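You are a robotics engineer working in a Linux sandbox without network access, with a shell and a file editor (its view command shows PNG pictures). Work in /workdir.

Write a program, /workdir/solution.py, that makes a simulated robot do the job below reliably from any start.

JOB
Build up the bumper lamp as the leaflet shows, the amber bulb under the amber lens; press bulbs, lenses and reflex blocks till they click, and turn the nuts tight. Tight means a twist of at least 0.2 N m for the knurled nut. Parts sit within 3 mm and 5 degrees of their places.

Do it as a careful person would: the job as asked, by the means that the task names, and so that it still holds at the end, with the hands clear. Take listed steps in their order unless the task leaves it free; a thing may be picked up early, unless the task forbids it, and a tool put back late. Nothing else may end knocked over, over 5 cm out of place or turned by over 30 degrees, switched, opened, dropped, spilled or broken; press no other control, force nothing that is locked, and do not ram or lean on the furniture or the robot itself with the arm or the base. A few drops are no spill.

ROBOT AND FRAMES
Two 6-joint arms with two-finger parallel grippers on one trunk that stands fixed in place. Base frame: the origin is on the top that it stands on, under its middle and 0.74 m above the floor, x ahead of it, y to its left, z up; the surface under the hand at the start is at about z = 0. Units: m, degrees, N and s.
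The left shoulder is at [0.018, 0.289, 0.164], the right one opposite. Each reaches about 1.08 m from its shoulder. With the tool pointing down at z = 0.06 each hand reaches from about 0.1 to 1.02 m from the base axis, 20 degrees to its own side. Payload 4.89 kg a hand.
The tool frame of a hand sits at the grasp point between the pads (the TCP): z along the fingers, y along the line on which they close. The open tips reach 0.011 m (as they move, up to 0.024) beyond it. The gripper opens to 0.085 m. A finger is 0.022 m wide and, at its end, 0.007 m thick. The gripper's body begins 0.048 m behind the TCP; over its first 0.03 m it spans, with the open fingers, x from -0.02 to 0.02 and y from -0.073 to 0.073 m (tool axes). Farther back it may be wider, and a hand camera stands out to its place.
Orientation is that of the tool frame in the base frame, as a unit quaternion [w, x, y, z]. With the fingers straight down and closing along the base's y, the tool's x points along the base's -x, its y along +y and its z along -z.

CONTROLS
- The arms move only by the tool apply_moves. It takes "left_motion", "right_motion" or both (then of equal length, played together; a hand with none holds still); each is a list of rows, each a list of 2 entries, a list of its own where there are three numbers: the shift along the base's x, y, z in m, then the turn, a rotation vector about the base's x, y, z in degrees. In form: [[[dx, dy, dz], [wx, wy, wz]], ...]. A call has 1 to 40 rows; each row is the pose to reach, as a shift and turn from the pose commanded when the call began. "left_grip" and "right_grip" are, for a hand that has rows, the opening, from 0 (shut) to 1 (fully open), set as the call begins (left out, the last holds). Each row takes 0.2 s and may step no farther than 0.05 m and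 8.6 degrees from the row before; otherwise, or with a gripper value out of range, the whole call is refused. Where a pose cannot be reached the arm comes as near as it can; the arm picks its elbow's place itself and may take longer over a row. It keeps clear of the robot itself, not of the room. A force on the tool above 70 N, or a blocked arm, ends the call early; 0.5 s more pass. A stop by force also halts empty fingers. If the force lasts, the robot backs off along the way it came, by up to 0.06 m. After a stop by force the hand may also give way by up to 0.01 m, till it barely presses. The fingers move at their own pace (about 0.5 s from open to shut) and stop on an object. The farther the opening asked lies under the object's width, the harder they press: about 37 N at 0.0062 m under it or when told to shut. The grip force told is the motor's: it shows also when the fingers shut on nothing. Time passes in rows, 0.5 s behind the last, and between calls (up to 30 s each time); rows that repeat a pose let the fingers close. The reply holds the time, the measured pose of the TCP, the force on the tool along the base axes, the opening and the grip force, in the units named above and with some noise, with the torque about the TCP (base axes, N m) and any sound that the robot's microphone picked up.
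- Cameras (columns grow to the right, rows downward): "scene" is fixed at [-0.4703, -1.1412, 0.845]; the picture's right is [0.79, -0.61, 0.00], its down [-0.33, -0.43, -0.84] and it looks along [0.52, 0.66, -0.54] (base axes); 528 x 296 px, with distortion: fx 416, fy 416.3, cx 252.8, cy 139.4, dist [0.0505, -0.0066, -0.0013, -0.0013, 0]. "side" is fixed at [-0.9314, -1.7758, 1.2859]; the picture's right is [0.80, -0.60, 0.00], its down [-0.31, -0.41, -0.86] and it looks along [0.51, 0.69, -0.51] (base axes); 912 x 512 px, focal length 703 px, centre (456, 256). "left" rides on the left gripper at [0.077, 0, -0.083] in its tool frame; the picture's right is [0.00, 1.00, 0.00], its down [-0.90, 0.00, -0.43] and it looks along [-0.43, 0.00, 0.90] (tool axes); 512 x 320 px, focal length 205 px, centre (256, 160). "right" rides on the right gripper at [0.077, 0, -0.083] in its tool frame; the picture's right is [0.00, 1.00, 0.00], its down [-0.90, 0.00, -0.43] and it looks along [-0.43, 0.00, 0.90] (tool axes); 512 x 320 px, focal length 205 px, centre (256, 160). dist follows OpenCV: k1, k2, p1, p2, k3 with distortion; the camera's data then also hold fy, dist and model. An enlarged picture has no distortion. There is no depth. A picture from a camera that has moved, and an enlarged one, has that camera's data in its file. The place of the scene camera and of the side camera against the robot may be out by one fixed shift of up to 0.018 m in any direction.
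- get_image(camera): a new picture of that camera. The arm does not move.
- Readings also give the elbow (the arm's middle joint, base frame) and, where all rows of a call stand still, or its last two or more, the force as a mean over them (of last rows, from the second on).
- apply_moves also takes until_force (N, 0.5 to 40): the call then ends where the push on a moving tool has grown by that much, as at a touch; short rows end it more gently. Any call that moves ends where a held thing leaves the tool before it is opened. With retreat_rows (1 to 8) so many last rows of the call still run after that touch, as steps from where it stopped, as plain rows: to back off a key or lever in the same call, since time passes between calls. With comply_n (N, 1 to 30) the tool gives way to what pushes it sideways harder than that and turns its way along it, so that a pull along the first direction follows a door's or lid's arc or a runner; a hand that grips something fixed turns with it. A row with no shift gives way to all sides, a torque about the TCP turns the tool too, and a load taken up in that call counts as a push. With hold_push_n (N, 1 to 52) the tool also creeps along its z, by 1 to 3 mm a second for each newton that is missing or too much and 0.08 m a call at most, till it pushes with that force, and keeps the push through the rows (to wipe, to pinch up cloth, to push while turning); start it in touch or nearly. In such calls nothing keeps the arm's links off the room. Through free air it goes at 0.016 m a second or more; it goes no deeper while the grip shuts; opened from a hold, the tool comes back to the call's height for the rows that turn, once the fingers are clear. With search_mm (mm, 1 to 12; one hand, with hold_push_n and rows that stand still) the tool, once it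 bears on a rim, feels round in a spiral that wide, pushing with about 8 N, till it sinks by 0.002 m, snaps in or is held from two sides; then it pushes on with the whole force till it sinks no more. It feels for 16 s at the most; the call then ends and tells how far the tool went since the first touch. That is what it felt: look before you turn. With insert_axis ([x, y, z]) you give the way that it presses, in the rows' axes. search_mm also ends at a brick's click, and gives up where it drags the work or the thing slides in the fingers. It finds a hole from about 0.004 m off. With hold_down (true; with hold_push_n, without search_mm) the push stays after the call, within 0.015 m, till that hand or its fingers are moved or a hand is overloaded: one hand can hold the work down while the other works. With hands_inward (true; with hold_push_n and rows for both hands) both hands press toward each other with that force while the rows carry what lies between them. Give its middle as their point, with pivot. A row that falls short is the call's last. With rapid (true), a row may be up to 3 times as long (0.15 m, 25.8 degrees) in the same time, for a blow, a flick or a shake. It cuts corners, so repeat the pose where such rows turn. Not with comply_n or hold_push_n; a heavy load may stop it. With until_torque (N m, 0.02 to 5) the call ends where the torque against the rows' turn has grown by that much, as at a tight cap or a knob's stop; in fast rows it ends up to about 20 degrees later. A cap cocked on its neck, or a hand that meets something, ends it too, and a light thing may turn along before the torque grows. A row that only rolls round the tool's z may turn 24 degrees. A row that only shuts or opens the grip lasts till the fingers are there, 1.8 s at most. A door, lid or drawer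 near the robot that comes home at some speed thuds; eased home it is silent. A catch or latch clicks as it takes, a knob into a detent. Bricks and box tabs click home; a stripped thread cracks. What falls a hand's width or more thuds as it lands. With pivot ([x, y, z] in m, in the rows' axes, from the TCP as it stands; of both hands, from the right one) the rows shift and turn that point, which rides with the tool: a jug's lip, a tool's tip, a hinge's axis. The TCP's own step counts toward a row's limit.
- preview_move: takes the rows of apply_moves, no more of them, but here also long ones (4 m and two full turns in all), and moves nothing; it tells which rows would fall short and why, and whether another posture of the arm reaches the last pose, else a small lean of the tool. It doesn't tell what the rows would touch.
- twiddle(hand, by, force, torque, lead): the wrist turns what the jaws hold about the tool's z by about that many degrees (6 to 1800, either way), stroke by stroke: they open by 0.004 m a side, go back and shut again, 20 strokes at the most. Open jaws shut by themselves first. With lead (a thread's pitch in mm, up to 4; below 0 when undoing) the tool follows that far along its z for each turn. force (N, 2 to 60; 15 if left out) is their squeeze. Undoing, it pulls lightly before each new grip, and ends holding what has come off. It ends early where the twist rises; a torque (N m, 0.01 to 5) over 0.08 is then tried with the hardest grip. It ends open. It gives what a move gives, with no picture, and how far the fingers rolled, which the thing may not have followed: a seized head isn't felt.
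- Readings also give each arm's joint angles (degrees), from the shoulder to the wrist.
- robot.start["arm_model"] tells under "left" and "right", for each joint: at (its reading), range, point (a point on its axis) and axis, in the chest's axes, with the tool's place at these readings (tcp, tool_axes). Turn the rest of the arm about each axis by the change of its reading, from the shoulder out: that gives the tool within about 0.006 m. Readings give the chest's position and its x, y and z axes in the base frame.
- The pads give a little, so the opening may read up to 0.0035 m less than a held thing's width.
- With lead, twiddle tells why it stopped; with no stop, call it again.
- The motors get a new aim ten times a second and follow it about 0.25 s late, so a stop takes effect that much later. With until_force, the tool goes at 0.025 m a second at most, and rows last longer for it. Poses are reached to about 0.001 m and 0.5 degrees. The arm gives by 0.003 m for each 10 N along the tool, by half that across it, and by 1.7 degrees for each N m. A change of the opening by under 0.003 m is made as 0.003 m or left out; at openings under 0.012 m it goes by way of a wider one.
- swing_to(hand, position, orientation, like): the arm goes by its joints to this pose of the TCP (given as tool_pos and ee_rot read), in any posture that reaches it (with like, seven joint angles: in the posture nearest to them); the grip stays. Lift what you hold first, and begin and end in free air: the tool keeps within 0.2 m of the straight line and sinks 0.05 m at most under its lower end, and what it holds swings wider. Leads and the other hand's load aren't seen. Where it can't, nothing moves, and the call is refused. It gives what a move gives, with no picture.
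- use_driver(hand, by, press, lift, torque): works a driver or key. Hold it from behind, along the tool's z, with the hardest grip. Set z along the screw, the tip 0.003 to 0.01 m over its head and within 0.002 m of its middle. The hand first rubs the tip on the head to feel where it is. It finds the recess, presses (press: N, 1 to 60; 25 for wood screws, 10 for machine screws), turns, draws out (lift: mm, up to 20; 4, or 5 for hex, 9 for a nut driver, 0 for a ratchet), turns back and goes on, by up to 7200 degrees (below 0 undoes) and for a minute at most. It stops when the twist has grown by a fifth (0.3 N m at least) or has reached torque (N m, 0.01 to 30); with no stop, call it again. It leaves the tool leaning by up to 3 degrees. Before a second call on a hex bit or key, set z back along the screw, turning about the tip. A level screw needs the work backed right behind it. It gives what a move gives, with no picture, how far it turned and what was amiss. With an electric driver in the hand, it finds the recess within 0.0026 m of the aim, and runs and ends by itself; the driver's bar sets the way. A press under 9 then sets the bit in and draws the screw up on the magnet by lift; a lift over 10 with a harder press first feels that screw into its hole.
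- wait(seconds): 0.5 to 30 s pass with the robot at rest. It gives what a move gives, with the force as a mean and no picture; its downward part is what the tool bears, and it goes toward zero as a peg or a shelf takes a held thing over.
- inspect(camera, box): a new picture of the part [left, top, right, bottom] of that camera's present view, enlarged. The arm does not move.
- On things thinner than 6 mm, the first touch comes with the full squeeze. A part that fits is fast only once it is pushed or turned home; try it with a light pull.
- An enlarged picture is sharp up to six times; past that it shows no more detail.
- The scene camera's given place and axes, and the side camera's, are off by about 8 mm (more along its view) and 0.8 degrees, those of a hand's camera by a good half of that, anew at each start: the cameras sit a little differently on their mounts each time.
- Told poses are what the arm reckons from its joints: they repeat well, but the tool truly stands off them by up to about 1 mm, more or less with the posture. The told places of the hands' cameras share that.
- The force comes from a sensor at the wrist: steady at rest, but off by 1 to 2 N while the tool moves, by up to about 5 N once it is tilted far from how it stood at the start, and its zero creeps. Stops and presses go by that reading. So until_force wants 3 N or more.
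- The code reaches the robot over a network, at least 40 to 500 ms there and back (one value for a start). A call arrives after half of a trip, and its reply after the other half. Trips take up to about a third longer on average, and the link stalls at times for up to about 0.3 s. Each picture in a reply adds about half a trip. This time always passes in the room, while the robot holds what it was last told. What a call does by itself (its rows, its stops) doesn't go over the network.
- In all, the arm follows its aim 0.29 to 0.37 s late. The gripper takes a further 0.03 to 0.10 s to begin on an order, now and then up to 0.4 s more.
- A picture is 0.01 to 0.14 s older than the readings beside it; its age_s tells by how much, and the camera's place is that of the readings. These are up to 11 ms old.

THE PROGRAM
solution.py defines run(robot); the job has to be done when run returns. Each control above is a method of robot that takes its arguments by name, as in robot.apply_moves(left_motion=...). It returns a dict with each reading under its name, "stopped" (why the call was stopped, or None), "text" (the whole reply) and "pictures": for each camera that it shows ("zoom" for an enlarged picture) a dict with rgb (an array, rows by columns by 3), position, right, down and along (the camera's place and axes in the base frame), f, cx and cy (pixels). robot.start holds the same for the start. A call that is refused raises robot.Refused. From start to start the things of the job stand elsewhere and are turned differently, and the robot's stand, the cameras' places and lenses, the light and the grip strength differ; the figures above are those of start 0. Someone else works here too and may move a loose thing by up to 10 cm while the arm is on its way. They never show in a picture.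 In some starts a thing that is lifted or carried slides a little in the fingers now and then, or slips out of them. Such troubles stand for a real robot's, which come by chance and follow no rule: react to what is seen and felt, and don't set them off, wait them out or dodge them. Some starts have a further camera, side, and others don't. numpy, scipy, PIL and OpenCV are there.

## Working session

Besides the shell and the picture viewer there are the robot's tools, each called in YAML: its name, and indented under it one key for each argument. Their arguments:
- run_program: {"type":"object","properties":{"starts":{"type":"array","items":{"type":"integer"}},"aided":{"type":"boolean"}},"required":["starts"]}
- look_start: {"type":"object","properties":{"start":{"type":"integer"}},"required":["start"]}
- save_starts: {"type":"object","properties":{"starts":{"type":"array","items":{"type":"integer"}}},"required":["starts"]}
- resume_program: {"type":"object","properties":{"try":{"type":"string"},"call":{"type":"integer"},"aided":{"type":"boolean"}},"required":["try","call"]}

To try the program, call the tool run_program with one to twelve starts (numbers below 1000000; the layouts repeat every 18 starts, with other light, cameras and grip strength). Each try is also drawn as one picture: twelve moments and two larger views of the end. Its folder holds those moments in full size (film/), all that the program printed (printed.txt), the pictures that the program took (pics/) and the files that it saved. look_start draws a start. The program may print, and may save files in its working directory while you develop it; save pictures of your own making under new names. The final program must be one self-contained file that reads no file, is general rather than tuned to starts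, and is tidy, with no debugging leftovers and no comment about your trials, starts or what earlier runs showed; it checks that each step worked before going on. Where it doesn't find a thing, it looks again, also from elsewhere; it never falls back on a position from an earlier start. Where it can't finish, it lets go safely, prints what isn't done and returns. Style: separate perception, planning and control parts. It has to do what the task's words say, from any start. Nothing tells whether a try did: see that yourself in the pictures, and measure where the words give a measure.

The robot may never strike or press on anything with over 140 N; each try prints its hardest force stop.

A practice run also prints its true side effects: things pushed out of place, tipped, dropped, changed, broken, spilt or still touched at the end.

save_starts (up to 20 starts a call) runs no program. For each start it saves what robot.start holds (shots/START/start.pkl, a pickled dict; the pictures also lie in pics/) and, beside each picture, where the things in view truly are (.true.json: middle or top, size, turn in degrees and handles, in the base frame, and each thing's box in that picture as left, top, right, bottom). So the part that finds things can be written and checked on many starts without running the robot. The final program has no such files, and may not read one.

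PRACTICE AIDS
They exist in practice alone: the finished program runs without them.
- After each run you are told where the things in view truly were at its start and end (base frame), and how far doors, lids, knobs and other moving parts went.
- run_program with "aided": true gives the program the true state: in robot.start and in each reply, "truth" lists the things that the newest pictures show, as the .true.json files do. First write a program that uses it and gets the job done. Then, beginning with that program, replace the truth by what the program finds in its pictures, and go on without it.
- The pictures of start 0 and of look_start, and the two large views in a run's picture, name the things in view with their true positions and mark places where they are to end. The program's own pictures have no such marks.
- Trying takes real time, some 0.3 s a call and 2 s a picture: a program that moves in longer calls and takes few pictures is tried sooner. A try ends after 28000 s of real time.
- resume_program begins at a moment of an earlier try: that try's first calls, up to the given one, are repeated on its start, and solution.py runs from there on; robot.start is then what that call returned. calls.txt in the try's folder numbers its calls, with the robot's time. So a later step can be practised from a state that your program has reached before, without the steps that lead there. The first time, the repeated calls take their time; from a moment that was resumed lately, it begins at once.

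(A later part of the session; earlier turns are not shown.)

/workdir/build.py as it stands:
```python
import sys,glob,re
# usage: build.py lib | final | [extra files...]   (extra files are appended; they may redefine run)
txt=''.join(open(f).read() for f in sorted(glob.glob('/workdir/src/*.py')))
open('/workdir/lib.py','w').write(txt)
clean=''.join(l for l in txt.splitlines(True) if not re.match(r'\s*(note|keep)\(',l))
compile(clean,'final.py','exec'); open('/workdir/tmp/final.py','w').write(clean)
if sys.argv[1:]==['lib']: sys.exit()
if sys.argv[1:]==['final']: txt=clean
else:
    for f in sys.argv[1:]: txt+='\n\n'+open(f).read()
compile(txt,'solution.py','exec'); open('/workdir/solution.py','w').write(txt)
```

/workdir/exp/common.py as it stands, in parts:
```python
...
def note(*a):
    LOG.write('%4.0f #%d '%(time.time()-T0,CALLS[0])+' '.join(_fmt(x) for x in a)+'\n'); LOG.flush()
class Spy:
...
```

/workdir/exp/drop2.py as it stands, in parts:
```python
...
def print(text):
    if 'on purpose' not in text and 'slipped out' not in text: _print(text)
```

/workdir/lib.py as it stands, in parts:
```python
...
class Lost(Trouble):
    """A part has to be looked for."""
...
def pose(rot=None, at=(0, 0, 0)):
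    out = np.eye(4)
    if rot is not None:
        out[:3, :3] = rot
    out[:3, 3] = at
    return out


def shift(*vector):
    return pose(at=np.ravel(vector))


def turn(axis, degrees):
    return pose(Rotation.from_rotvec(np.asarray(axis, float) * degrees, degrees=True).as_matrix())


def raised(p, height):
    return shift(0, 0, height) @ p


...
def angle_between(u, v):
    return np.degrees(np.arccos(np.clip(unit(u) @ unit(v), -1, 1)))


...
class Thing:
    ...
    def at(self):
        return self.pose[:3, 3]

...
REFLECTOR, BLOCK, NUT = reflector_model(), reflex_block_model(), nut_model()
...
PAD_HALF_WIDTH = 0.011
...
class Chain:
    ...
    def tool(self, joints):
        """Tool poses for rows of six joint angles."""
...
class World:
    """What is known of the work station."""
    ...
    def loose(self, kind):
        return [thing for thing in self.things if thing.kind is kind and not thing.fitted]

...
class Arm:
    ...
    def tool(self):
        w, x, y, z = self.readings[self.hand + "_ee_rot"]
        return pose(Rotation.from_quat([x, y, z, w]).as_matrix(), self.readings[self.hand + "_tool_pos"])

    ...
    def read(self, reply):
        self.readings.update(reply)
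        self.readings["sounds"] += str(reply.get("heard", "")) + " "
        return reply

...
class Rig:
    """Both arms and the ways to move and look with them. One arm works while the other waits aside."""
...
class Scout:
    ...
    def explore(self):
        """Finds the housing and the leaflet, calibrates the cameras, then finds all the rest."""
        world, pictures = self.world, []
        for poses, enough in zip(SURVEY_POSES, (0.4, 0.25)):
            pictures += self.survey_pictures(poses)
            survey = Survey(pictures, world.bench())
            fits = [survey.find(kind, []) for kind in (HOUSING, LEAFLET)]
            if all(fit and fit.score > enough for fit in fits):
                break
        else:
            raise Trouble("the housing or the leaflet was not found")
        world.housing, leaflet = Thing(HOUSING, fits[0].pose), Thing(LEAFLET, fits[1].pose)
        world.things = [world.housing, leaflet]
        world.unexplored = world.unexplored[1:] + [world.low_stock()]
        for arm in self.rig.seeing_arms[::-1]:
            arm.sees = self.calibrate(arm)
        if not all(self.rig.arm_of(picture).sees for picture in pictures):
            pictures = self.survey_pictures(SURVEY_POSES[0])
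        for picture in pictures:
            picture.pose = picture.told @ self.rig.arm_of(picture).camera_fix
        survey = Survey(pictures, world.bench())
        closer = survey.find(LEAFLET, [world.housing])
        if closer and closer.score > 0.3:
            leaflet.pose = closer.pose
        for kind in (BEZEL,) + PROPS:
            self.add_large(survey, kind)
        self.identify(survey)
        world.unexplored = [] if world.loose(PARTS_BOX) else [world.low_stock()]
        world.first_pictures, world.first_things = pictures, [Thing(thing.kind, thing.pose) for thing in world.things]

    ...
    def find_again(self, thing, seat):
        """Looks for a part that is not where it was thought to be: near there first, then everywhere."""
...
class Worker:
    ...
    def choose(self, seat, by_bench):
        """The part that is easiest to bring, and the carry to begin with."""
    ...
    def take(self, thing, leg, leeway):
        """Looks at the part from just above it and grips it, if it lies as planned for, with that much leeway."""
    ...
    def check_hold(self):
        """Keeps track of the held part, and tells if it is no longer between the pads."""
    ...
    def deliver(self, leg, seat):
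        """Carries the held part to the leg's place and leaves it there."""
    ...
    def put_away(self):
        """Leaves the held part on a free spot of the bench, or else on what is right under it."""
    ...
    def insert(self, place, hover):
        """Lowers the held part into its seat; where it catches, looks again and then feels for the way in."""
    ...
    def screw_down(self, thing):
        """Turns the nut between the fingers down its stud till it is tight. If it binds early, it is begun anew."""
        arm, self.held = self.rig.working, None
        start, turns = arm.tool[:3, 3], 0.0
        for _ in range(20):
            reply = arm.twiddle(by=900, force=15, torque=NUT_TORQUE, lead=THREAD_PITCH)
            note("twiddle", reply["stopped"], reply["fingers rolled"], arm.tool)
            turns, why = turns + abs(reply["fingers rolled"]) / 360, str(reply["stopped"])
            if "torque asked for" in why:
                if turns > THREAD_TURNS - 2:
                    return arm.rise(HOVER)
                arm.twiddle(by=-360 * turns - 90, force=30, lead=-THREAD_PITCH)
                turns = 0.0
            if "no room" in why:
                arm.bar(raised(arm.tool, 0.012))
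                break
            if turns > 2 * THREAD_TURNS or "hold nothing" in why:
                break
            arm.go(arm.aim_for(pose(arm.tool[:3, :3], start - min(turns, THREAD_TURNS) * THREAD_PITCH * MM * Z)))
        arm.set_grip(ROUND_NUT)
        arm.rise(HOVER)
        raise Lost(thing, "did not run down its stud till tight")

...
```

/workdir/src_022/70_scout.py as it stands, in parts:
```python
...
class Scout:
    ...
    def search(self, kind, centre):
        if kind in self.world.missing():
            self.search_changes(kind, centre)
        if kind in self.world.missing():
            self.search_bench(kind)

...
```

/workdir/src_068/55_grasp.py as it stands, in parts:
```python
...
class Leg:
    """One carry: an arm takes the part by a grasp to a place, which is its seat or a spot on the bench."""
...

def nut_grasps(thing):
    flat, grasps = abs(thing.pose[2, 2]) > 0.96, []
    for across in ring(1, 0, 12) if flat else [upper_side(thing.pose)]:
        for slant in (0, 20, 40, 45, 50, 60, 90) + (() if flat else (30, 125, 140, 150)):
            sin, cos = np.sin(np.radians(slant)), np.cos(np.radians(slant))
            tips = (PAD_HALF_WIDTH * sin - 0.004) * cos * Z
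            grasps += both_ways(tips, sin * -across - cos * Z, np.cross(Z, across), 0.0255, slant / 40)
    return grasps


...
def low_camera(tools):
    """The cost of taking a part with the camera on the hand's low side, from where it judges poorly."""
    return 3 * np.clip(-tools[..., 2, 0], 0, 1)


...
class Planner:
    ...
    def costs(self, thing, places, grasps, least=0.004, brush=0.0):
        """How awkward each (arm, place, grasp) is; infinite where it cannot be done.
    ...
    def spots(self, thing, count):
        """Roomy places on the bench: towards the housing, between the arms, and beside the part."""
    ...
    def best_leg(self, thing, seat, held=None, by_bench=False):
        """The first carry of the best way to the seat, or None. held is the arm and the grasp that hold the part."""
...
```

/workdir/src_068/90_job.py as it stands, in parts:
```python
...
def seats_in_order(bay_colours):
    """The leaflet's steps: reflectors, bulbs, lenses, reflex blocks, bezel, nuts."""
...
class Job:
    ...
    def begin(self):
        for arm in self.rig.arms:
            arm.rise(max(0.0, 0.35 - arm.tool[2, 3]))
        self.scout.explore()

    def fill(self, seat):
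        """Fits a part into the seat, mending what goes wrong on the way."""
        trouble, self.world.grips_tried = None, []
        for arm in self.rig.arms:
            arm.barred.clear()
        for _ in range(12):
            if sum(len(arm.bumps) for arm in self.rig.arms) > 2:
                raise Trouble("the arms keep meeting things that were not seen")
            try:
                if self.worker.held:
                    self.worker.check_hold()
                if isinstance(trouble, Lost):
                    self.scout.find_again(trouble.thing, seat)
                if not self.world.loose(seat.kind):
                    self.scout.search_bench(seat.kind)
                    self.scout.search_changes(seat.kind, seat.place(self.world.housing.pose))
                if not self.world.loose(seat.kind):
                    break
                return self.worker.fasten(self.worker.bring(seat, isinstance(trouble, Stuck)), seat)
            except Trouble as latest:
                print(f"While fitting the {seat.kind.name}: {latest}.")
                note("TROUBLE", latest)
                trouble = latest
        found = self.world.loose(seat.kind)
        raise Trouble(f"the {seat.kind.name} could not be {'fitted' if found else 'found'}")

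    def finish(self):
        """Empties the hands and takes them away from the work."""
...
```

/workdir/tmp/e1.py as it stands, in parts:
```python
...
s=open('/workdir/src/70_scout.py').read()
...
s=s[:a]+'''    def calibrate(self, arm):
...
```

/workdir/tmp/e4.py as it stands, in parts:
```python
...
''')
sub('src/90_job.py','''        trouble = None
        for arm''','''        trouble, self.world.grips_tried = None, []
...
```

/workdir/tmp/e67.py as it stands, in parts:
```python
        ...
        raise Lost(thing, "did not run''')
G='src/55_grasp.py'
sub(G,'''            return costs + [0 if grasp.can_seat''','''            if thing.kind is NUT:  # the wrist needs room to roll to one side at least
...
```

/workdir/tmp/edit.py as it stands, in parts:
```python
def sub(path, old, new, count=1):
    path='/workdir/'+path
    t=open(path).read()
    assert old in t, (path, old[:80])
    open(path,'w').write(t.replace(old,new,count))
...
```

```bash
cd /workdir && cat > tmp/e69.py <<'EOF'
import sys; sys.path.insert(0,'/workdir/tmp')
from edit import *
G='src/55_grasp.py'
sub(G,'''def nut_grasps(thing):
    flat,''','''def nut_grasps(thing):
    """Across the knurl, with the pads as far over the nut as the bench allows, now and when it is laid flat."""
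    flat,''')
sub(G,'''            tips = (PAD_HALF_WIDTH * sin - 0.004) * cos * Z
''','''            if flat:
                tips = (PAD_HALF_WIDTH * sin - 0.004) * cos * Z - 0.008 * sin * across
            else:
                tips = (max(-0.004, PAD_HALF_WIDTH * sin - 0.0075) * np.sign(cos) * Z
                        + min(0.0, PAD_HALF_WIDTH * abs(cos) - 0.0095) * across)
''')
sub('src/90_job.py','for _ in range(12):','for _ in range(20):')
EOF
python3 tmp/e69.py; cat > exp/rim.py <<'EOF'
import random
RNG=random.Random()
def slant_of(g): return round(angle_between(g.tool[:3,2],-Z))
def stand_on_rim(job,nut):
    W,P=job.worker,job.worker.planner
    for _ in range(4):
        sl=RNG.choice([40,45,50,60]); gs=[g for g in nut_grasps(nut) if slant_of(g)==sl]
        stops=[shift(s)@turn(Z,y)@shift(0.016*Z)@turn(X,90)@turn(Z,r) for s in P.spots(nut,5) for y in [RNG.uniform(0,360) for _ in range(3)] for r in range(0,360,30)]
        c=P.costs(nut,[nut.pose],gs)+P.costs(nut,stops,gs)+low_camera(nut.pose@[g.tool for g in gs])
        a,p,g=np.unravel_index(np.argmin(c),c.shape)
        if not np.isfinite(c.min()): continue
        leg=Leg(job.rig.arms[a],gs[g],raised(stops[p],-0.003),False,c.min())
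        W.take(nut,leg,2)
        if W.held: W.deliver(leg,None); print('flat',sl,'ok',end='; '); return
def run(robot):
    job=Job(Rig(Spy(robot),World())); job.begin(); w=job.world; W=job.worker; P=W.planner
    seat=seats_in_order(w.bay_colours)[-1]
    nuts=sorted(w.loose(NUT),key=lambda n:-n.at[0]); nuts[1].fitted=True
    trouble=None
    for k in range(16):
        try:
            if W.held: W.check_hold(); W.put_away()
            if isinstance(trouble,Lost): job.scout.find_again(trouble.thing,seat)
            trouble=None
            if not w.loose(NUT): print('not found'); break
            nut=w.loose(NUT)[0]
            if abs(nut.pose[2,2])>0.96:
                stand_on_rim(job,nut); trouble=Lost(nut,'x'); continue
            w.grips_tried=[]
            leg=P.best_leg(nut,seat)
            for _ in range(RNG.choice([0,0,1,2,3])):
                w.grips_tried+=[nut.pose@leg.grasp.tool]*2; leg=P.best_leg(nut,seat)
            print('RIM',slant_of(leg.grasp),leg.grasp.play,'%.1f'%leg.cost,end=' ')
            note('leg',leg.grasp.tool,leg.place)
            W.take(nut,leg,1)
            if W.held:
                _,leg=W.choose(seat,False); W.deliver(leg,seat); print('ok','->flat' if nut.pose[2,2]>0.9 else '->rim',end='; ')
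        except Trouble as t:
            print('TROUBLE',t,end='; '); note('TROUBLE',t); trouble=t
    job.finish()
EOF
python3 build.py exp/common.py exp/rim.py
```

```text
(no output)
```

run_program:
  starts: [873,868,871,862]

```text
start 873: the program ran to its end; ended at 890 s after 387 calls; force stops 0; side effects: none; picture: runs/069_start873/film.png
truly, at the start (base frame, m): chrome reflector middle [0.162, 0.023, 0.01], turned 171.0 degrees; chrome reflector middle [0.074, -0.124, 0.01], turned 104.0 degrees; chrome reflector middle [0.455, 0.182, 0.01], turned 127.0 degrees; lamp bezel middle [0.354, -0.248, 0.018], turned -89.0 degrees; amber bulb middle [0.252, 0.003, 0.01], turned -32.0 degrees; clear bulb middle [0.384, 0.234, 0.01], turned -162.0 degrees; clear bulb middle [0.437, -0.156, 0.01], turned -32.0 degrees; amber lamp lens middle [0.075, -0.629, 0.022], turned 104.0 degrees; red lamp lens middle [0.502, -0.701, 0.022], turned -31.0 degrees; white lamp lens middle [0.277, -0.534, 0.022], turned -30.0 degrees; red reflex block middle [0.159, -0.573, 0.013], turned -81.0 degrees; red reflex block middle [0.474, -0.496, 0.013], turned 172.0 degrees; knurled nut middle [0.486, -0.563, 0.008], turned -132.0 degrees; knurled nut middle [0.284, -0.614, 0.008], turned -168.0 degrees; leaflet middle [0.593, -0.244, 0.133], turned -92.0 degrees; spray can middle [0.665, 0.31, 0.1], turned -96.0 degrees
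truly, at the end (base frame, m): chrome reflector middle [0.162, 0.023, 0.01], turned 171.0 degrees; chrome reflector middle [0.074, -0.124, 0.01], turned 104.0 degrees; chrome reflector middle [0.455, 0.182, 0.01], turned 127.0 degrees; lamp bezel middle [0.354, -0.248, 0.018], turned -89.0 degrees; amber bulb middle [0.252, 0.003, 0.01], turned -32.0 degrees; clear bulb middle [0.384, 0.234, 0.01], turned -162.0 degrees; clear bulb middle [0.437, -0.156, 0.01], turned -32.0 degrees; amber lamp lens middle [0.075, -0.629, 0.022], turned 104.0 degrees; red lamp lens middle [0.502, -0.701, 0.022], turned -31.0 degrees; white lamp lens middle [0.277, -0.534, 0.022], turned -30.0 degrees; red reflex block middle [0.159, -0.573, 0.013], turned -81.0 degrees; red reflex block middle [0.474, -0.496, 0.013], turned 172.0 degrees; knurled nut middle [0.106, 0.144, 0.012], turned 103.0 degrees; knurled nut middle [0.284, -0.614, 0.008], turned -168.0 degrees
flat 40 ok; RIM 125 0.006 31.5 TROUBLE the right hand lost what it held; TROUBLE the nut slipped out of the fingers; flat 40 ok; RIM 90 0.006 28.9 ok ->rim; RIM 30 0.006 15.1 ok ->flat; flat 50 ok; RIM 60 0.006 27.0 TROUBLE the left hand lost what it held; TROUBLE the nut slipped out of the fingers; flat 45 ok; RIM 40 0.006 24.0 ok ->flat; flat 40 ok; RIM 40 0.006 15.8 ok ->flat; flat 60 ok; RIM 60 0.006 27.2 ok ->flat; flat 50 ok;

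start 868: the program ran to its end; ended at 944 s after 388 calls; force stops 0; side effects: none; picture: runs/069_start868/film.png
truly, at the start (base frame, m): chrome reflector middle [0.335, 0.662, 0.01], turned -67.0 degrees; chrome reflector middle [0.237, 0.58, 0.01], turned -91.0 degrees; chrome reflector middle [0.19, 0.468, 0.01], turned -87.0 degrees; lamp bezel middle [0.362, 0.199, 0.017], turned 100.0 degrees; amber bulb middle [0.384, 0.525, 0.01], turned -68.0 degrees; clear bulb middle [0.103, 0.534, 0.01], turned -162.0 degrees; clear bulb middle [0.431, 0.427, 0.01], turned 50.0 degrees; amber lamp lens middle [0.296, -0.316, 0.022], turned 129.0 degrees; red lamp lens middle [0.297, -0.204, 0.022], turned 121.0 degrees; white lamp lens middle [0.056, -0.161, 0.022], turned 115.0 degrees; red reflex block middle [0.395, -0.334, 0.013], turned 75.0 degrees; red reflex block middle [0.117, -0.064, 0.013], turned 175.0 degrees; knurled nut middle [0.261, -0.081, 0.008], turned 61.0 degrees; knurled nut middle [0.556, -0.093, 0.008], turned -79.0 degrees; bulb stand middle [0.315, 0.47, 0.008], turned -90.0 degrees; leaflet middle [0.592, 0.225, 0.133], turned -89.0 degrees
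truly, at the end (base frame, m): chrome reflector middle [0.335, 0.662, 0.01], turned -67.0 degrees; chrome reflector middle [0.237, 0.58, 0.01], turned -91.0 degrees; chrome reflector middle [0.19, 0.468, 0.01], turned -87.0 degrees; lamp bezel middle [0.362, 0.199, 0.017], turned 100.0 degrees; amber bulb middle [0.384, 0.525, 0.01], turned -68.0 degrees; clear bulb middle [0.103, 0.534, 0.01], turned -162.0 degrees; clear bulb middle [0.431, 0.427, 0.01], turned 50.0 degrees; amber lamp lens middle [0.296, -0.316, 0.022], turned 129.0 degrees; red lamp lens middle [0.297, -0.204, 0.022], turned 121.0 degrees; white lamp lens middle [0.056, -0.161, 0.022], turned 115.0 degrees; red reflex block middle [0.395, -0.334, 0.013], turned 75.0 degrees; red reflex block middle [0.117, -0.064, 0.013], turned 175.0 degrees; knurled nut middle [0.261, -0.081, 0.008], turned 61.0 degrees; knurled nut middle [0.382, -0.06, 0.008], turned -138.0 degrees
flat 40 ok; RIM 60 0.006 26.8 ok ->flat; TROUBLE the right hand lost what it held; TROUBLE the nut slipped out of the fingers; flat 60 ok; RIM 60 0.006 26.8 ok ->flat; TROUBLE the right hand lost what it held; TROUBLE the nut slipped out of the fingers; flat 45 ok; RIM 30 0.006 26.2 ok ->flat; flat 40 ok; RIM 60 0.006 26.9 ok ->flat; flat 40 ok; RIM 60 0.006 18.8 ok ->flat; flat 60 ok; RIM 40 0.006 15.7 ok ->flat;

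start 871: the program ran to its end; ended at 1003 s after 440 calls; force stops 0; side effects: none; picture: runs/069_start871/film.png
truly, at the start (base frame, m): chrome reflector middle [0.32, 0.318, 0.01], turned -122.0 degrees; chrome reflector middle [0.042, 0.234, 0.01], turned -33.0 degrees; chrome reflector middle [0.139, 0.239, 0.01], turned 89.0 degrees; lamp bezel middle [0.417, -0.09, 0.015], turned 92.0 degrees; amber bulb middle [0.328, 0.114, 0.01], turned 34.0 degrees; clear bulb middle [0.242, 0.208, 0.01], turned -111.0 degrees; clear bulb middle [0.383, 0.23, 0.012], turned 139.0 degrees; amber lamp lens middle [0.231, -0.498, 0.022], turned 9.0 degrees; red lamp lens middle [0.372, -0.313, 0.022], turned 97.0 degrees; white lamp lens middle [0.021, -0.267, 0.022], turned 8.0 degrees; red reflex block middle [0.263, -0.317, 0.013], turned -108.0 degrees; red reflex block middle [0.317, -0.585, 0.013], turned -170.0 degrees; knurled nut middle [0.444, -0.491, 0.008], turned -43.0 degrees; knurled nut middle [0.264, -0.39, 0.008], turned -52.0 degrees; leaflet middle [0.575, -0.047, 0.133], turned -93.0 degrees; parts box middle [0.645, -0.57, 0.05], turned -86.0 degrees
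truly, at the end (base frame, m): chrome reflector middle [0.32, 0.318, 0.01], turned -122.0 degrees; chrome reflector middle [0.042, 0.234, 0.01], turned -33.0 degrees; chrome reflector middle [0.139, 0.239, 0.01], turned 89.0 degrees; lamp bezel middle [0.417, -0.09, 0.015], turned 92.0 degrees; amber bulb middle [0.328, 0.114, 0.01], turned 34.0 degrees; clear bulb middle [0.242, 0.208, 0.01], turned -111.0 degrees; clear bulb middle [0.383, 0.23, 0.012], turned 139.0 degrees; amber lamp lens middle [0.231, -0.498, 0.022], turned 9.0 degrees; red lamp lens middle [0.372, -0.313, 0.022], turned 97.0 degrees; white lamp lens middle [0.021, -0.267, 0.022], turned 8.0 degrees; red reflex block middle [0.263, -0.317, 0.013], turned -108.0 degrees; red reflex block middle [0.317, -0.585, 0.013], turned -170.0 degrees; knurled nut middle [0.1, 0.119, 0.008], turned -129.0 degrees; knurled nut middle [0.264, -0.39, 0.008], turned -52.0 degrees
flat 45 ok; RIM 90 0.006 28.9 ok ->rim; RIM 30 0.006 23.1 ok ->flat; flat 45 ok; RIM 40 0.006 15.5 ok ->flat; flat 40 ok; RIM 45 0.006 18.1 ok ->flat; flat 50 ok; RIM 140 0.006 38.7 ok ->rim; RIM 60 0.006 18.8 ok ->flat; flat 45 ok; RIM 45 0.006 16.0 ok ->flat; flat 50 ok; RIM 30 0.006 15.8 ok ->flat; flat 60 ok; RIM 60 0.006 26.3 ok ->flat;

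start 862: the program ran to its end; ended at 1156 s after 453 calls; force stops 0; side effects: none; picture: runs/069_start862/film.png
truly, at the start (base frame, m): chrome reflector middle [0.258, 0.351, 0.01], turned 95.0 degrees; chrome reflector middle [0.409, 0.391, 0.01], turned -137.0 degrees; chrome reflector middle [0.069, 0.253, 0.01], turned -90.0 degrees; lamp bezel middle [0.357, 0.015, 0.018], turned 75.0 degrees; amber bulb middle [0.138, 0.204, 0.01], turned -27.0 degrees; clear bulb middle [0.146, 0.058, 0.01], turned 107.0 degrees; clear bulb middle [0.326, 0.296, 0.012], turned -34.0 degrees; amber lamp lens middle [0.353, -0.453, 0.022], turned 2.0 degrees; red lamp lens middle [0.374, -0.286, 0.022], turned 172.0 degrees; white lamp lens middle [0.01, -0.168, 0.022], turned -30.0 degrees; red reflex block middle [0.097, -0.202, 0.013], turned 69.0 degrees; red reflex block middle [0.174, -0.221, 0.013], turned -60.0 degrees; knurled nut middle [0.14, -0.02, 0.008], turned 32.0 degrees; knurled nut middle [0.322, -0.2, 0.008], turned 33.0 degrees; leaflet middle [0.591, 0.011, 0.133], turned -82.0 degrees; spray can middle [0.665, 0.61, 0.1], turned -96.0 degrees
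truly, at the end (base frame, m): chrome reflector middle [0.258, 0.351, 0.01], turned 95.0 degrees; chrome reflector middle [0.409, 0.391, 0.01], turned -137.0 degrees; chrome reflector middle [0.069, 0.253, 0.01], turned -90.0 degrees; lamp bezel middle [0.357, 0.015, 0.018], turned 75.0 degrees; amber bulb middle [0.138, 0.204, 0.01], turned -27.0 degrees; clear bulb middle [0.146, 0.058, 0.01], turned 107.0 degrees; clear bulb middle [0.326, 0.296, 0.012], turned -34.0 degrees; amber lamp lens middle [0.353, -0.453, 0.022], turned 2.0 degrees; red lamp lens middle [0.374, -0.286, 0.022], turned 172.0 degrees; white lamp lens middle [0.01, -0.168, 0.022], turned -30.0 degrees; red reflex block middle [0.097, -0.202, 0.013], turned 69.0 degrees; red reflex block middle [0.174, -0.221, 0.013], turned -60.0 degrees; knurled nut middle [0.14, -0.02, 0.008], turned 32.0 degrees; knurled nut middle [0.278, -0.221, 0.012], turned -38.0 degrees
flat 50 ok; RIM 90 0.006 29.2 ok ->rim; RIM 30 0.006 23.4 ok ->flat; flat 50 ok; RIM 45 0.006 17.3 ok ->flat; flat 45 ok; RIM 30 0.006 15.7 ok ->flat; flat 40 ok; RIM 40 0.006 16.8 ok ->flat; flat 40 ok; RIM 45 0.006 17.7 ok ->flat; flat 45 ok; RIM 90 0.006 29.8 ok ->rim; RIM 60 0.006 19.0 ok ->flat; flat 60 ok; RIM 90 0.006 29.2 ok ->rim;
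```

```bash
cd /workdir && python3 build.py final
```

```text
(no output)
```

```bash
cd /workdir && grep -h -B4 "lost what" runs/069_start873/log.txt | cut -c1-150; cat > tmp/allg.py <<'EOF'
import glob,re,collections,numpy as np
from scipy.spatial.transform import Rotation as R
C=collections.defaultdict(collections.Counter)
def vec(s): return np.array([float(x) for x in s.split()])
for f in sorted(glob.glob('/workdir/runs/*/log.txt')):
    if not 36<=int(f.split('/')[3][:3])<69: continue
    L=open(f).read().split('\n')
    for i,l in enumerate(L):
        m=re.search(r'leg ([a-z ]+) \(\w+ (\w+) \S+ (\S+) \[(.*?)\]',l)
        if not m or 'nut' in m.group(1): continue
        j=next((j for j in (i+3,i+4) if j<len(L) and ' shut ' in L[j] and not any(' leg ' in x for x in L[i+1:j])),None)
        if j is None: continue
        kind=m.group(1).split()[-1]
        v=vec(m.group(4)); M=R.from_rotvec(v[3:],degrees=True).as_matrix(); z=M[:,2]
        cl='xyz'[np.argmax(abs(M[:,1]))]
        if kind=='bulb':
            cl='z' if cl=='z' else 'r'; sl=round(np.degrees(np.arcsin(np.clip(-z[2],-1,1)))/5)*5
        else: sl=round(np.degrees(np.arccos(np.clip(abs(z).max(),-1,1)))/5)*5
        out='ok'
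        for k in L[j+1:j+9]:
            if 'DROP' in k: break
            if 'not gripped' in k: out='notgrip'; break
            if 'lost what' in k or 'slipped' in k: out='lost'; break
            if 'set down' in k or 'pushed' in k: break
        C[(kind,cl,sl,m.group(3))][out]+=1
for k in sorted(C):
    c=C[k]; n=sum(c.values())
    if c['ok']<0.93*n: print(k,dict(c))
print({kind:dict(sum((c for k,c in C.items() if k[0]==kind),collections.Counter())) for kind in {k[0] for k in C}})
EOF
python3 tmp/allg.py
```

```text
 230 #102 leg [-16.5 -0.5 -15.3 -82.5 -1.1 -158.4] [400.0 -580.0 13.0 66.9 71.5 -68.8]
 244 #105 refit nut 0.8641 1 [-0.3 0.6 0.3 0.0 0.0 0.0]
 246 #107 down False [0.3 -0.8 -0.0 0.2 -0.3 0.2]
 247 #108 shut 0.026 0.0255
 249 #109 TROUBLE the right hand lost what it held
--
 466 #208 leg [-16.8 0.0 14.0 155.8 -0.1 90.0] [200.0 140.0 7.5 -0.0 -0.0 -150.0]
 488 #212 refit nut 0.9586 1 [-2.1 -0.0 0.8 0.1 0.0 0.3]
 490 #214 down False [-0.2 -0.5 0.3 -0.2 0.0 0.1]
 491 #215 shut 0.026 0.0255
 492 #216 TROUBLE the left hand lost what it held
('bezel', 'y', 0, '0.006') {'ok': 110, 'lost': 13}
('block', 'x', 45, '0.006') {'notgrip': 10, 'ok': 4}
('block', 'y', 40, '0.006') {'ok': 8, 'notgrip': 1}
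('bulb', 'r', 50, '0.003') {'ok': 3, 'lost': 1}
('bulb', 'r', 90, '0.006') {'ok': 7, 'notgrip': 1}
('reflector', 'x', 0, '0.003') {'lost': 4, 'notgrip': 4}
('reflector', 'x', 0, '0.006') {'ok': 9, 'lost': 1}
{'bezel': {'ok': 110, 'lost': 13}, 'block': {'ok': 330, 'lost': 2, 'notgrip': 13}, 'reflector': {'ok': 406, 'notgrip': 7, 'lost': 11}, 'lens': {'ok': 697, 'lost': 5}, 'bulb': {'ok': 400, 'lost': 2, 'notgrip': 2}}
```

```bash
cd /workdir && sed -i "s/        C\[(kind,cl,sl,m.group(3))\]\[out\]+=1/        C[(kind,cl,sl,m.group(3))][out]+=1\n        if out!='ok' and kind in('block','reflector','bezel'): print(f.split('\/')[3],kind,cl,sl,m.group(3),out,L[j].split()[1:], '|', k.split()[1])/" tmp/allg.py; python3 tmp/allg.py | head -48; for n in 108 109 215 216; do grep -A1 "^#$n " runs/069_start873/replies.txt | tail -1 | tr '|' '\n' | grep "opening\|finger_force\|stopped\|heard\|tool_pos" | tr '\n' ' ' | cut -c1-400; echo; done; grep -h -B2 "lost what" runs/069_start868/log.txt | cut -c1-150; grep -h shut runs/069_start873/log.txt | awk '{print $4}' | tr '\n' ' '
```

```text
037_start601 bezel y 0 0.006 lost ['#593', 'shut', '0.058', '0.058'] | #594
038_start607 block x 45 0.006 notgrip ['#604', 'shut', '0.0258', '0.022'] | #606
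038_start607 block x 45 0.006 notgrip ['#616', 'shut', '0.0258', '0.022'] | #618
038_start607 block x 45 0.006 notgrip ['#628', 'shut', '0.0258', '0.022'] | #630
038_start607 block x 45 0.006 notgrip ['#640', 'shut', '0.0258', '0.022'] | #642
038_start607 block x 45 0.006 notgrip ['#652', 'shut', '0.0258', '0.022'] | #654
038_start607 block x 45 0.006 notgrip ['#664', 'shut', '0.0258', '0.022'] | #666
038_start607 block x 45 0.006 notgrip ['#676', 'shut', '0.0258', '0.022'] | #678
038_start607 block x 45 0.006 notgrip ['#688', 'shut', '0.0258', '0.022'] | #690
038_start607 block x 45 0.006 notgrip ['#700', 'shut', '0.0258', '0.022'] | #702
038_start607 block x 45 0.006 notgrip ['#712', 'shut', '0.0258', '0.022'] | #714
038_start609 block x 40 0.006 notgrip ['#673', 'shut', '0.0261', '0.022'] | #675
038_start609 block y 40 0.006 notgrip ['#688', 'shut', '0.0371', '0.0432'] | #690
038_start611 bezel y 0 0.006 lost ['#765', 'shut', '0.0583', '0.058'] | #766
038_start612 reflector y 0 0.006 notgrip ['#100', 'shut', '0.028', '0.035'] | #102
040_start630 reflector y 0 0.006 lost ['#86', 'shut', '0.0347', '0.035'] | #88
040_start631 reflector y 0 0.006 notgrip ['#84', 'shut', '0.0281', '0.035'] | #86
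047_start703 reflector y 0 0.006 lost ['#158', 'shut', '0.0348', '0.035'] | #160
047_start709 reflector y 0 0.006 lost ['#95', 'shut', '0.035', '0.035'] | #97
047_start711 reflector y 0 0.006 lost ['#119', 'shut', '0.0352', '0.035'] | #122
051_start724 block y 0 0.006 lost ['#394', 'shut', '0.0428', '0.0432'] | #396
055_start735 reflector x 0 0.003 lost ['#127', 'shut', '0.0493', '0.0516'] | #128
055_start735 reflector x 0 0.003 notgrip ['#140', 'shut', '0.0504', '0.0516'] | #142
055_start735 reflector x 0 0.003 lost ['#152', 'shut', '0.05', '0.0516'] | #153
055_start735 reflector x 0 0.003 notgrip ['#165', 'shut', '0.0432', '0.0516'] | #167
055_start735 reflector x 0 0.003 lost ['#177', 'shut', '0.0493', '0.0516'] | #178
055_start735 reflector x 0 0.003 notgrip ['#190', 'shut', '0.0461', '0.0516'] | #192
055_start735 reflector x 0 0.003 lost ['#202', 'shut', '0.0493', '0.0516'] | #203
055_start735 reflector x 0 0.003 notgrip ['#215', 'shut', '0.0461', '0.0516'] | #217
055_start736 block y 0 0.006 notgrip ['#403', 'shut', '0.0372', '0.0432'] | #405
056_start735 reflector x 20 0.006 lost ['#187', 'shut', '0.0518', '0.0516'] | #191
061_start830 reflector y 0 0.006 notgrip ['#82', 'shut', '0.0285', '0.035'] | #84
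061_start832 bezel y 0 0.006 lost ['#600', 'shut', '0.058', '0.058'] | #602
061_start833 block y 0 0.006 lost ['#625', 'shut', '0.043', '0.0432'] | #626
061_start836 reflector x 0 0.006 lost ['#164', 'shut', '0.052', '0.0516'] | #166
062_start838 bezel y 0 0.006 lost ['#548', 'shut', '0.0556', '0.058'] | #553
062_start838 bezel y 0 0.006 lost ['#588', 'shut', '0.0559', '0.058'] | #592
062_start838 bezel y 0 0.006 lost ['#626', 'shut', '0.0549', '0.058'] | #627
062_start838 bezel y 0 0.006 lost ['#664', 'shut', '0.0556', '0.058'] | #668
062_start838 bezel y 0 0.006 lost ['#703', 'shut', '0.0556', '0.058'] | #707
062_start838 bezel y 0 0.006 lost ['#741', 'shut', '0.0549', '0.058'] | #746
062_start838 bezel y 0 0.006 lost ['#781', 'shut', '0.0551', '0.058'] | #785
062_start838 bezel y 0 0.006 lost ['#819', 'shut', '0.0549', '0.058'] | #824
062_start838 bezel y 0 0.006 lost ['#858', 'shut', '0.0549', '0.058'] | #863
062_start839 bezel y 0 0.006 lost ['#705', 'shut', '0.056', '0.058'] | #710
062_start844 reflector y 0 0.006 lost ['#91', 'shut', '0.0349', '0.035'] | #96
('bezel', 'y', 0, '0.006') {'ok': 110, 'lost': 13}
('block', 'x', 45, '0.006') {'notgrip': 10, 'ok': 4}
 left_tool_pos: [-0.2317, 0.7434, 0.2861]   left_opening: 0.0851   left_finger_force: 0.1   right_tool_pos: [0.3921, -0.593, 0.0299]   right_opening: 0.026   right_finger_force: 49.7  

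 left_tool_pos: [-0.2318, 0.7434, 0.2861]   left_opening: 0.0851   left_finger_force: 0.1   right_tool_pos: [0.392, -0.5936, 0.0802]   right_opening: 0.0188   right_finger_force: 0.0   stopped in row 2 (right hand): the held thing left the tool; the commanded pose is now the measured one 

 left_tool_pos: [0.4431, 0.0309, 0.0306]   left_opening: 0.026   left_finger_force: 50.3   right_tool_pos: [-0.2319, -0.7433, 0.2859]   right_opening: 0.0851   right_finger_force: 0.0  

 left_tool_pos: [0.4431, 0.0306, 0.0805]   left_opening: 0.0192   left_finger_force: 0.1   right_tool_pos: [-0.2319, -0.7433, 0.2859]   right_opening: 0.0851   right_finger_force: 0.0   stopped in row 2 (left hand): the held thing left the tool; the commanded pose is now the measured one 

 341 #133 down False [0.3 -1.0 0.1 0.3 0.1 0.3]
 342 #134 shut 0.026 0.0255
 344 #135 TROUBLE the right hand lost what it held
--
 454 #186 down False [0.5 -0.1 -0.7 0.2 0.1 0.0]
 456 #187 shut 0.0256 0.0255
 457 #188 TROUBLE the right hand lost what it held
0.026 0.026 0.0249 0.0256 0.026 0.0256 0.026 0.0249 0.026 0.026 0.026 0.026 0.026 0.0256 
```

```bash
cd /workdir && cp -r src src_070 && python3 build.py final && cp solution.py tmp/solution_070.py && grep -n "note(\|keep(\|truth\|pickle\|open(\|costs -= " solution.py; awk 'length>120' solution.py | wc -l; python3 tmp/lint.py | grep -v "undefined .* top"
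```

```text
0
2706 lines
```

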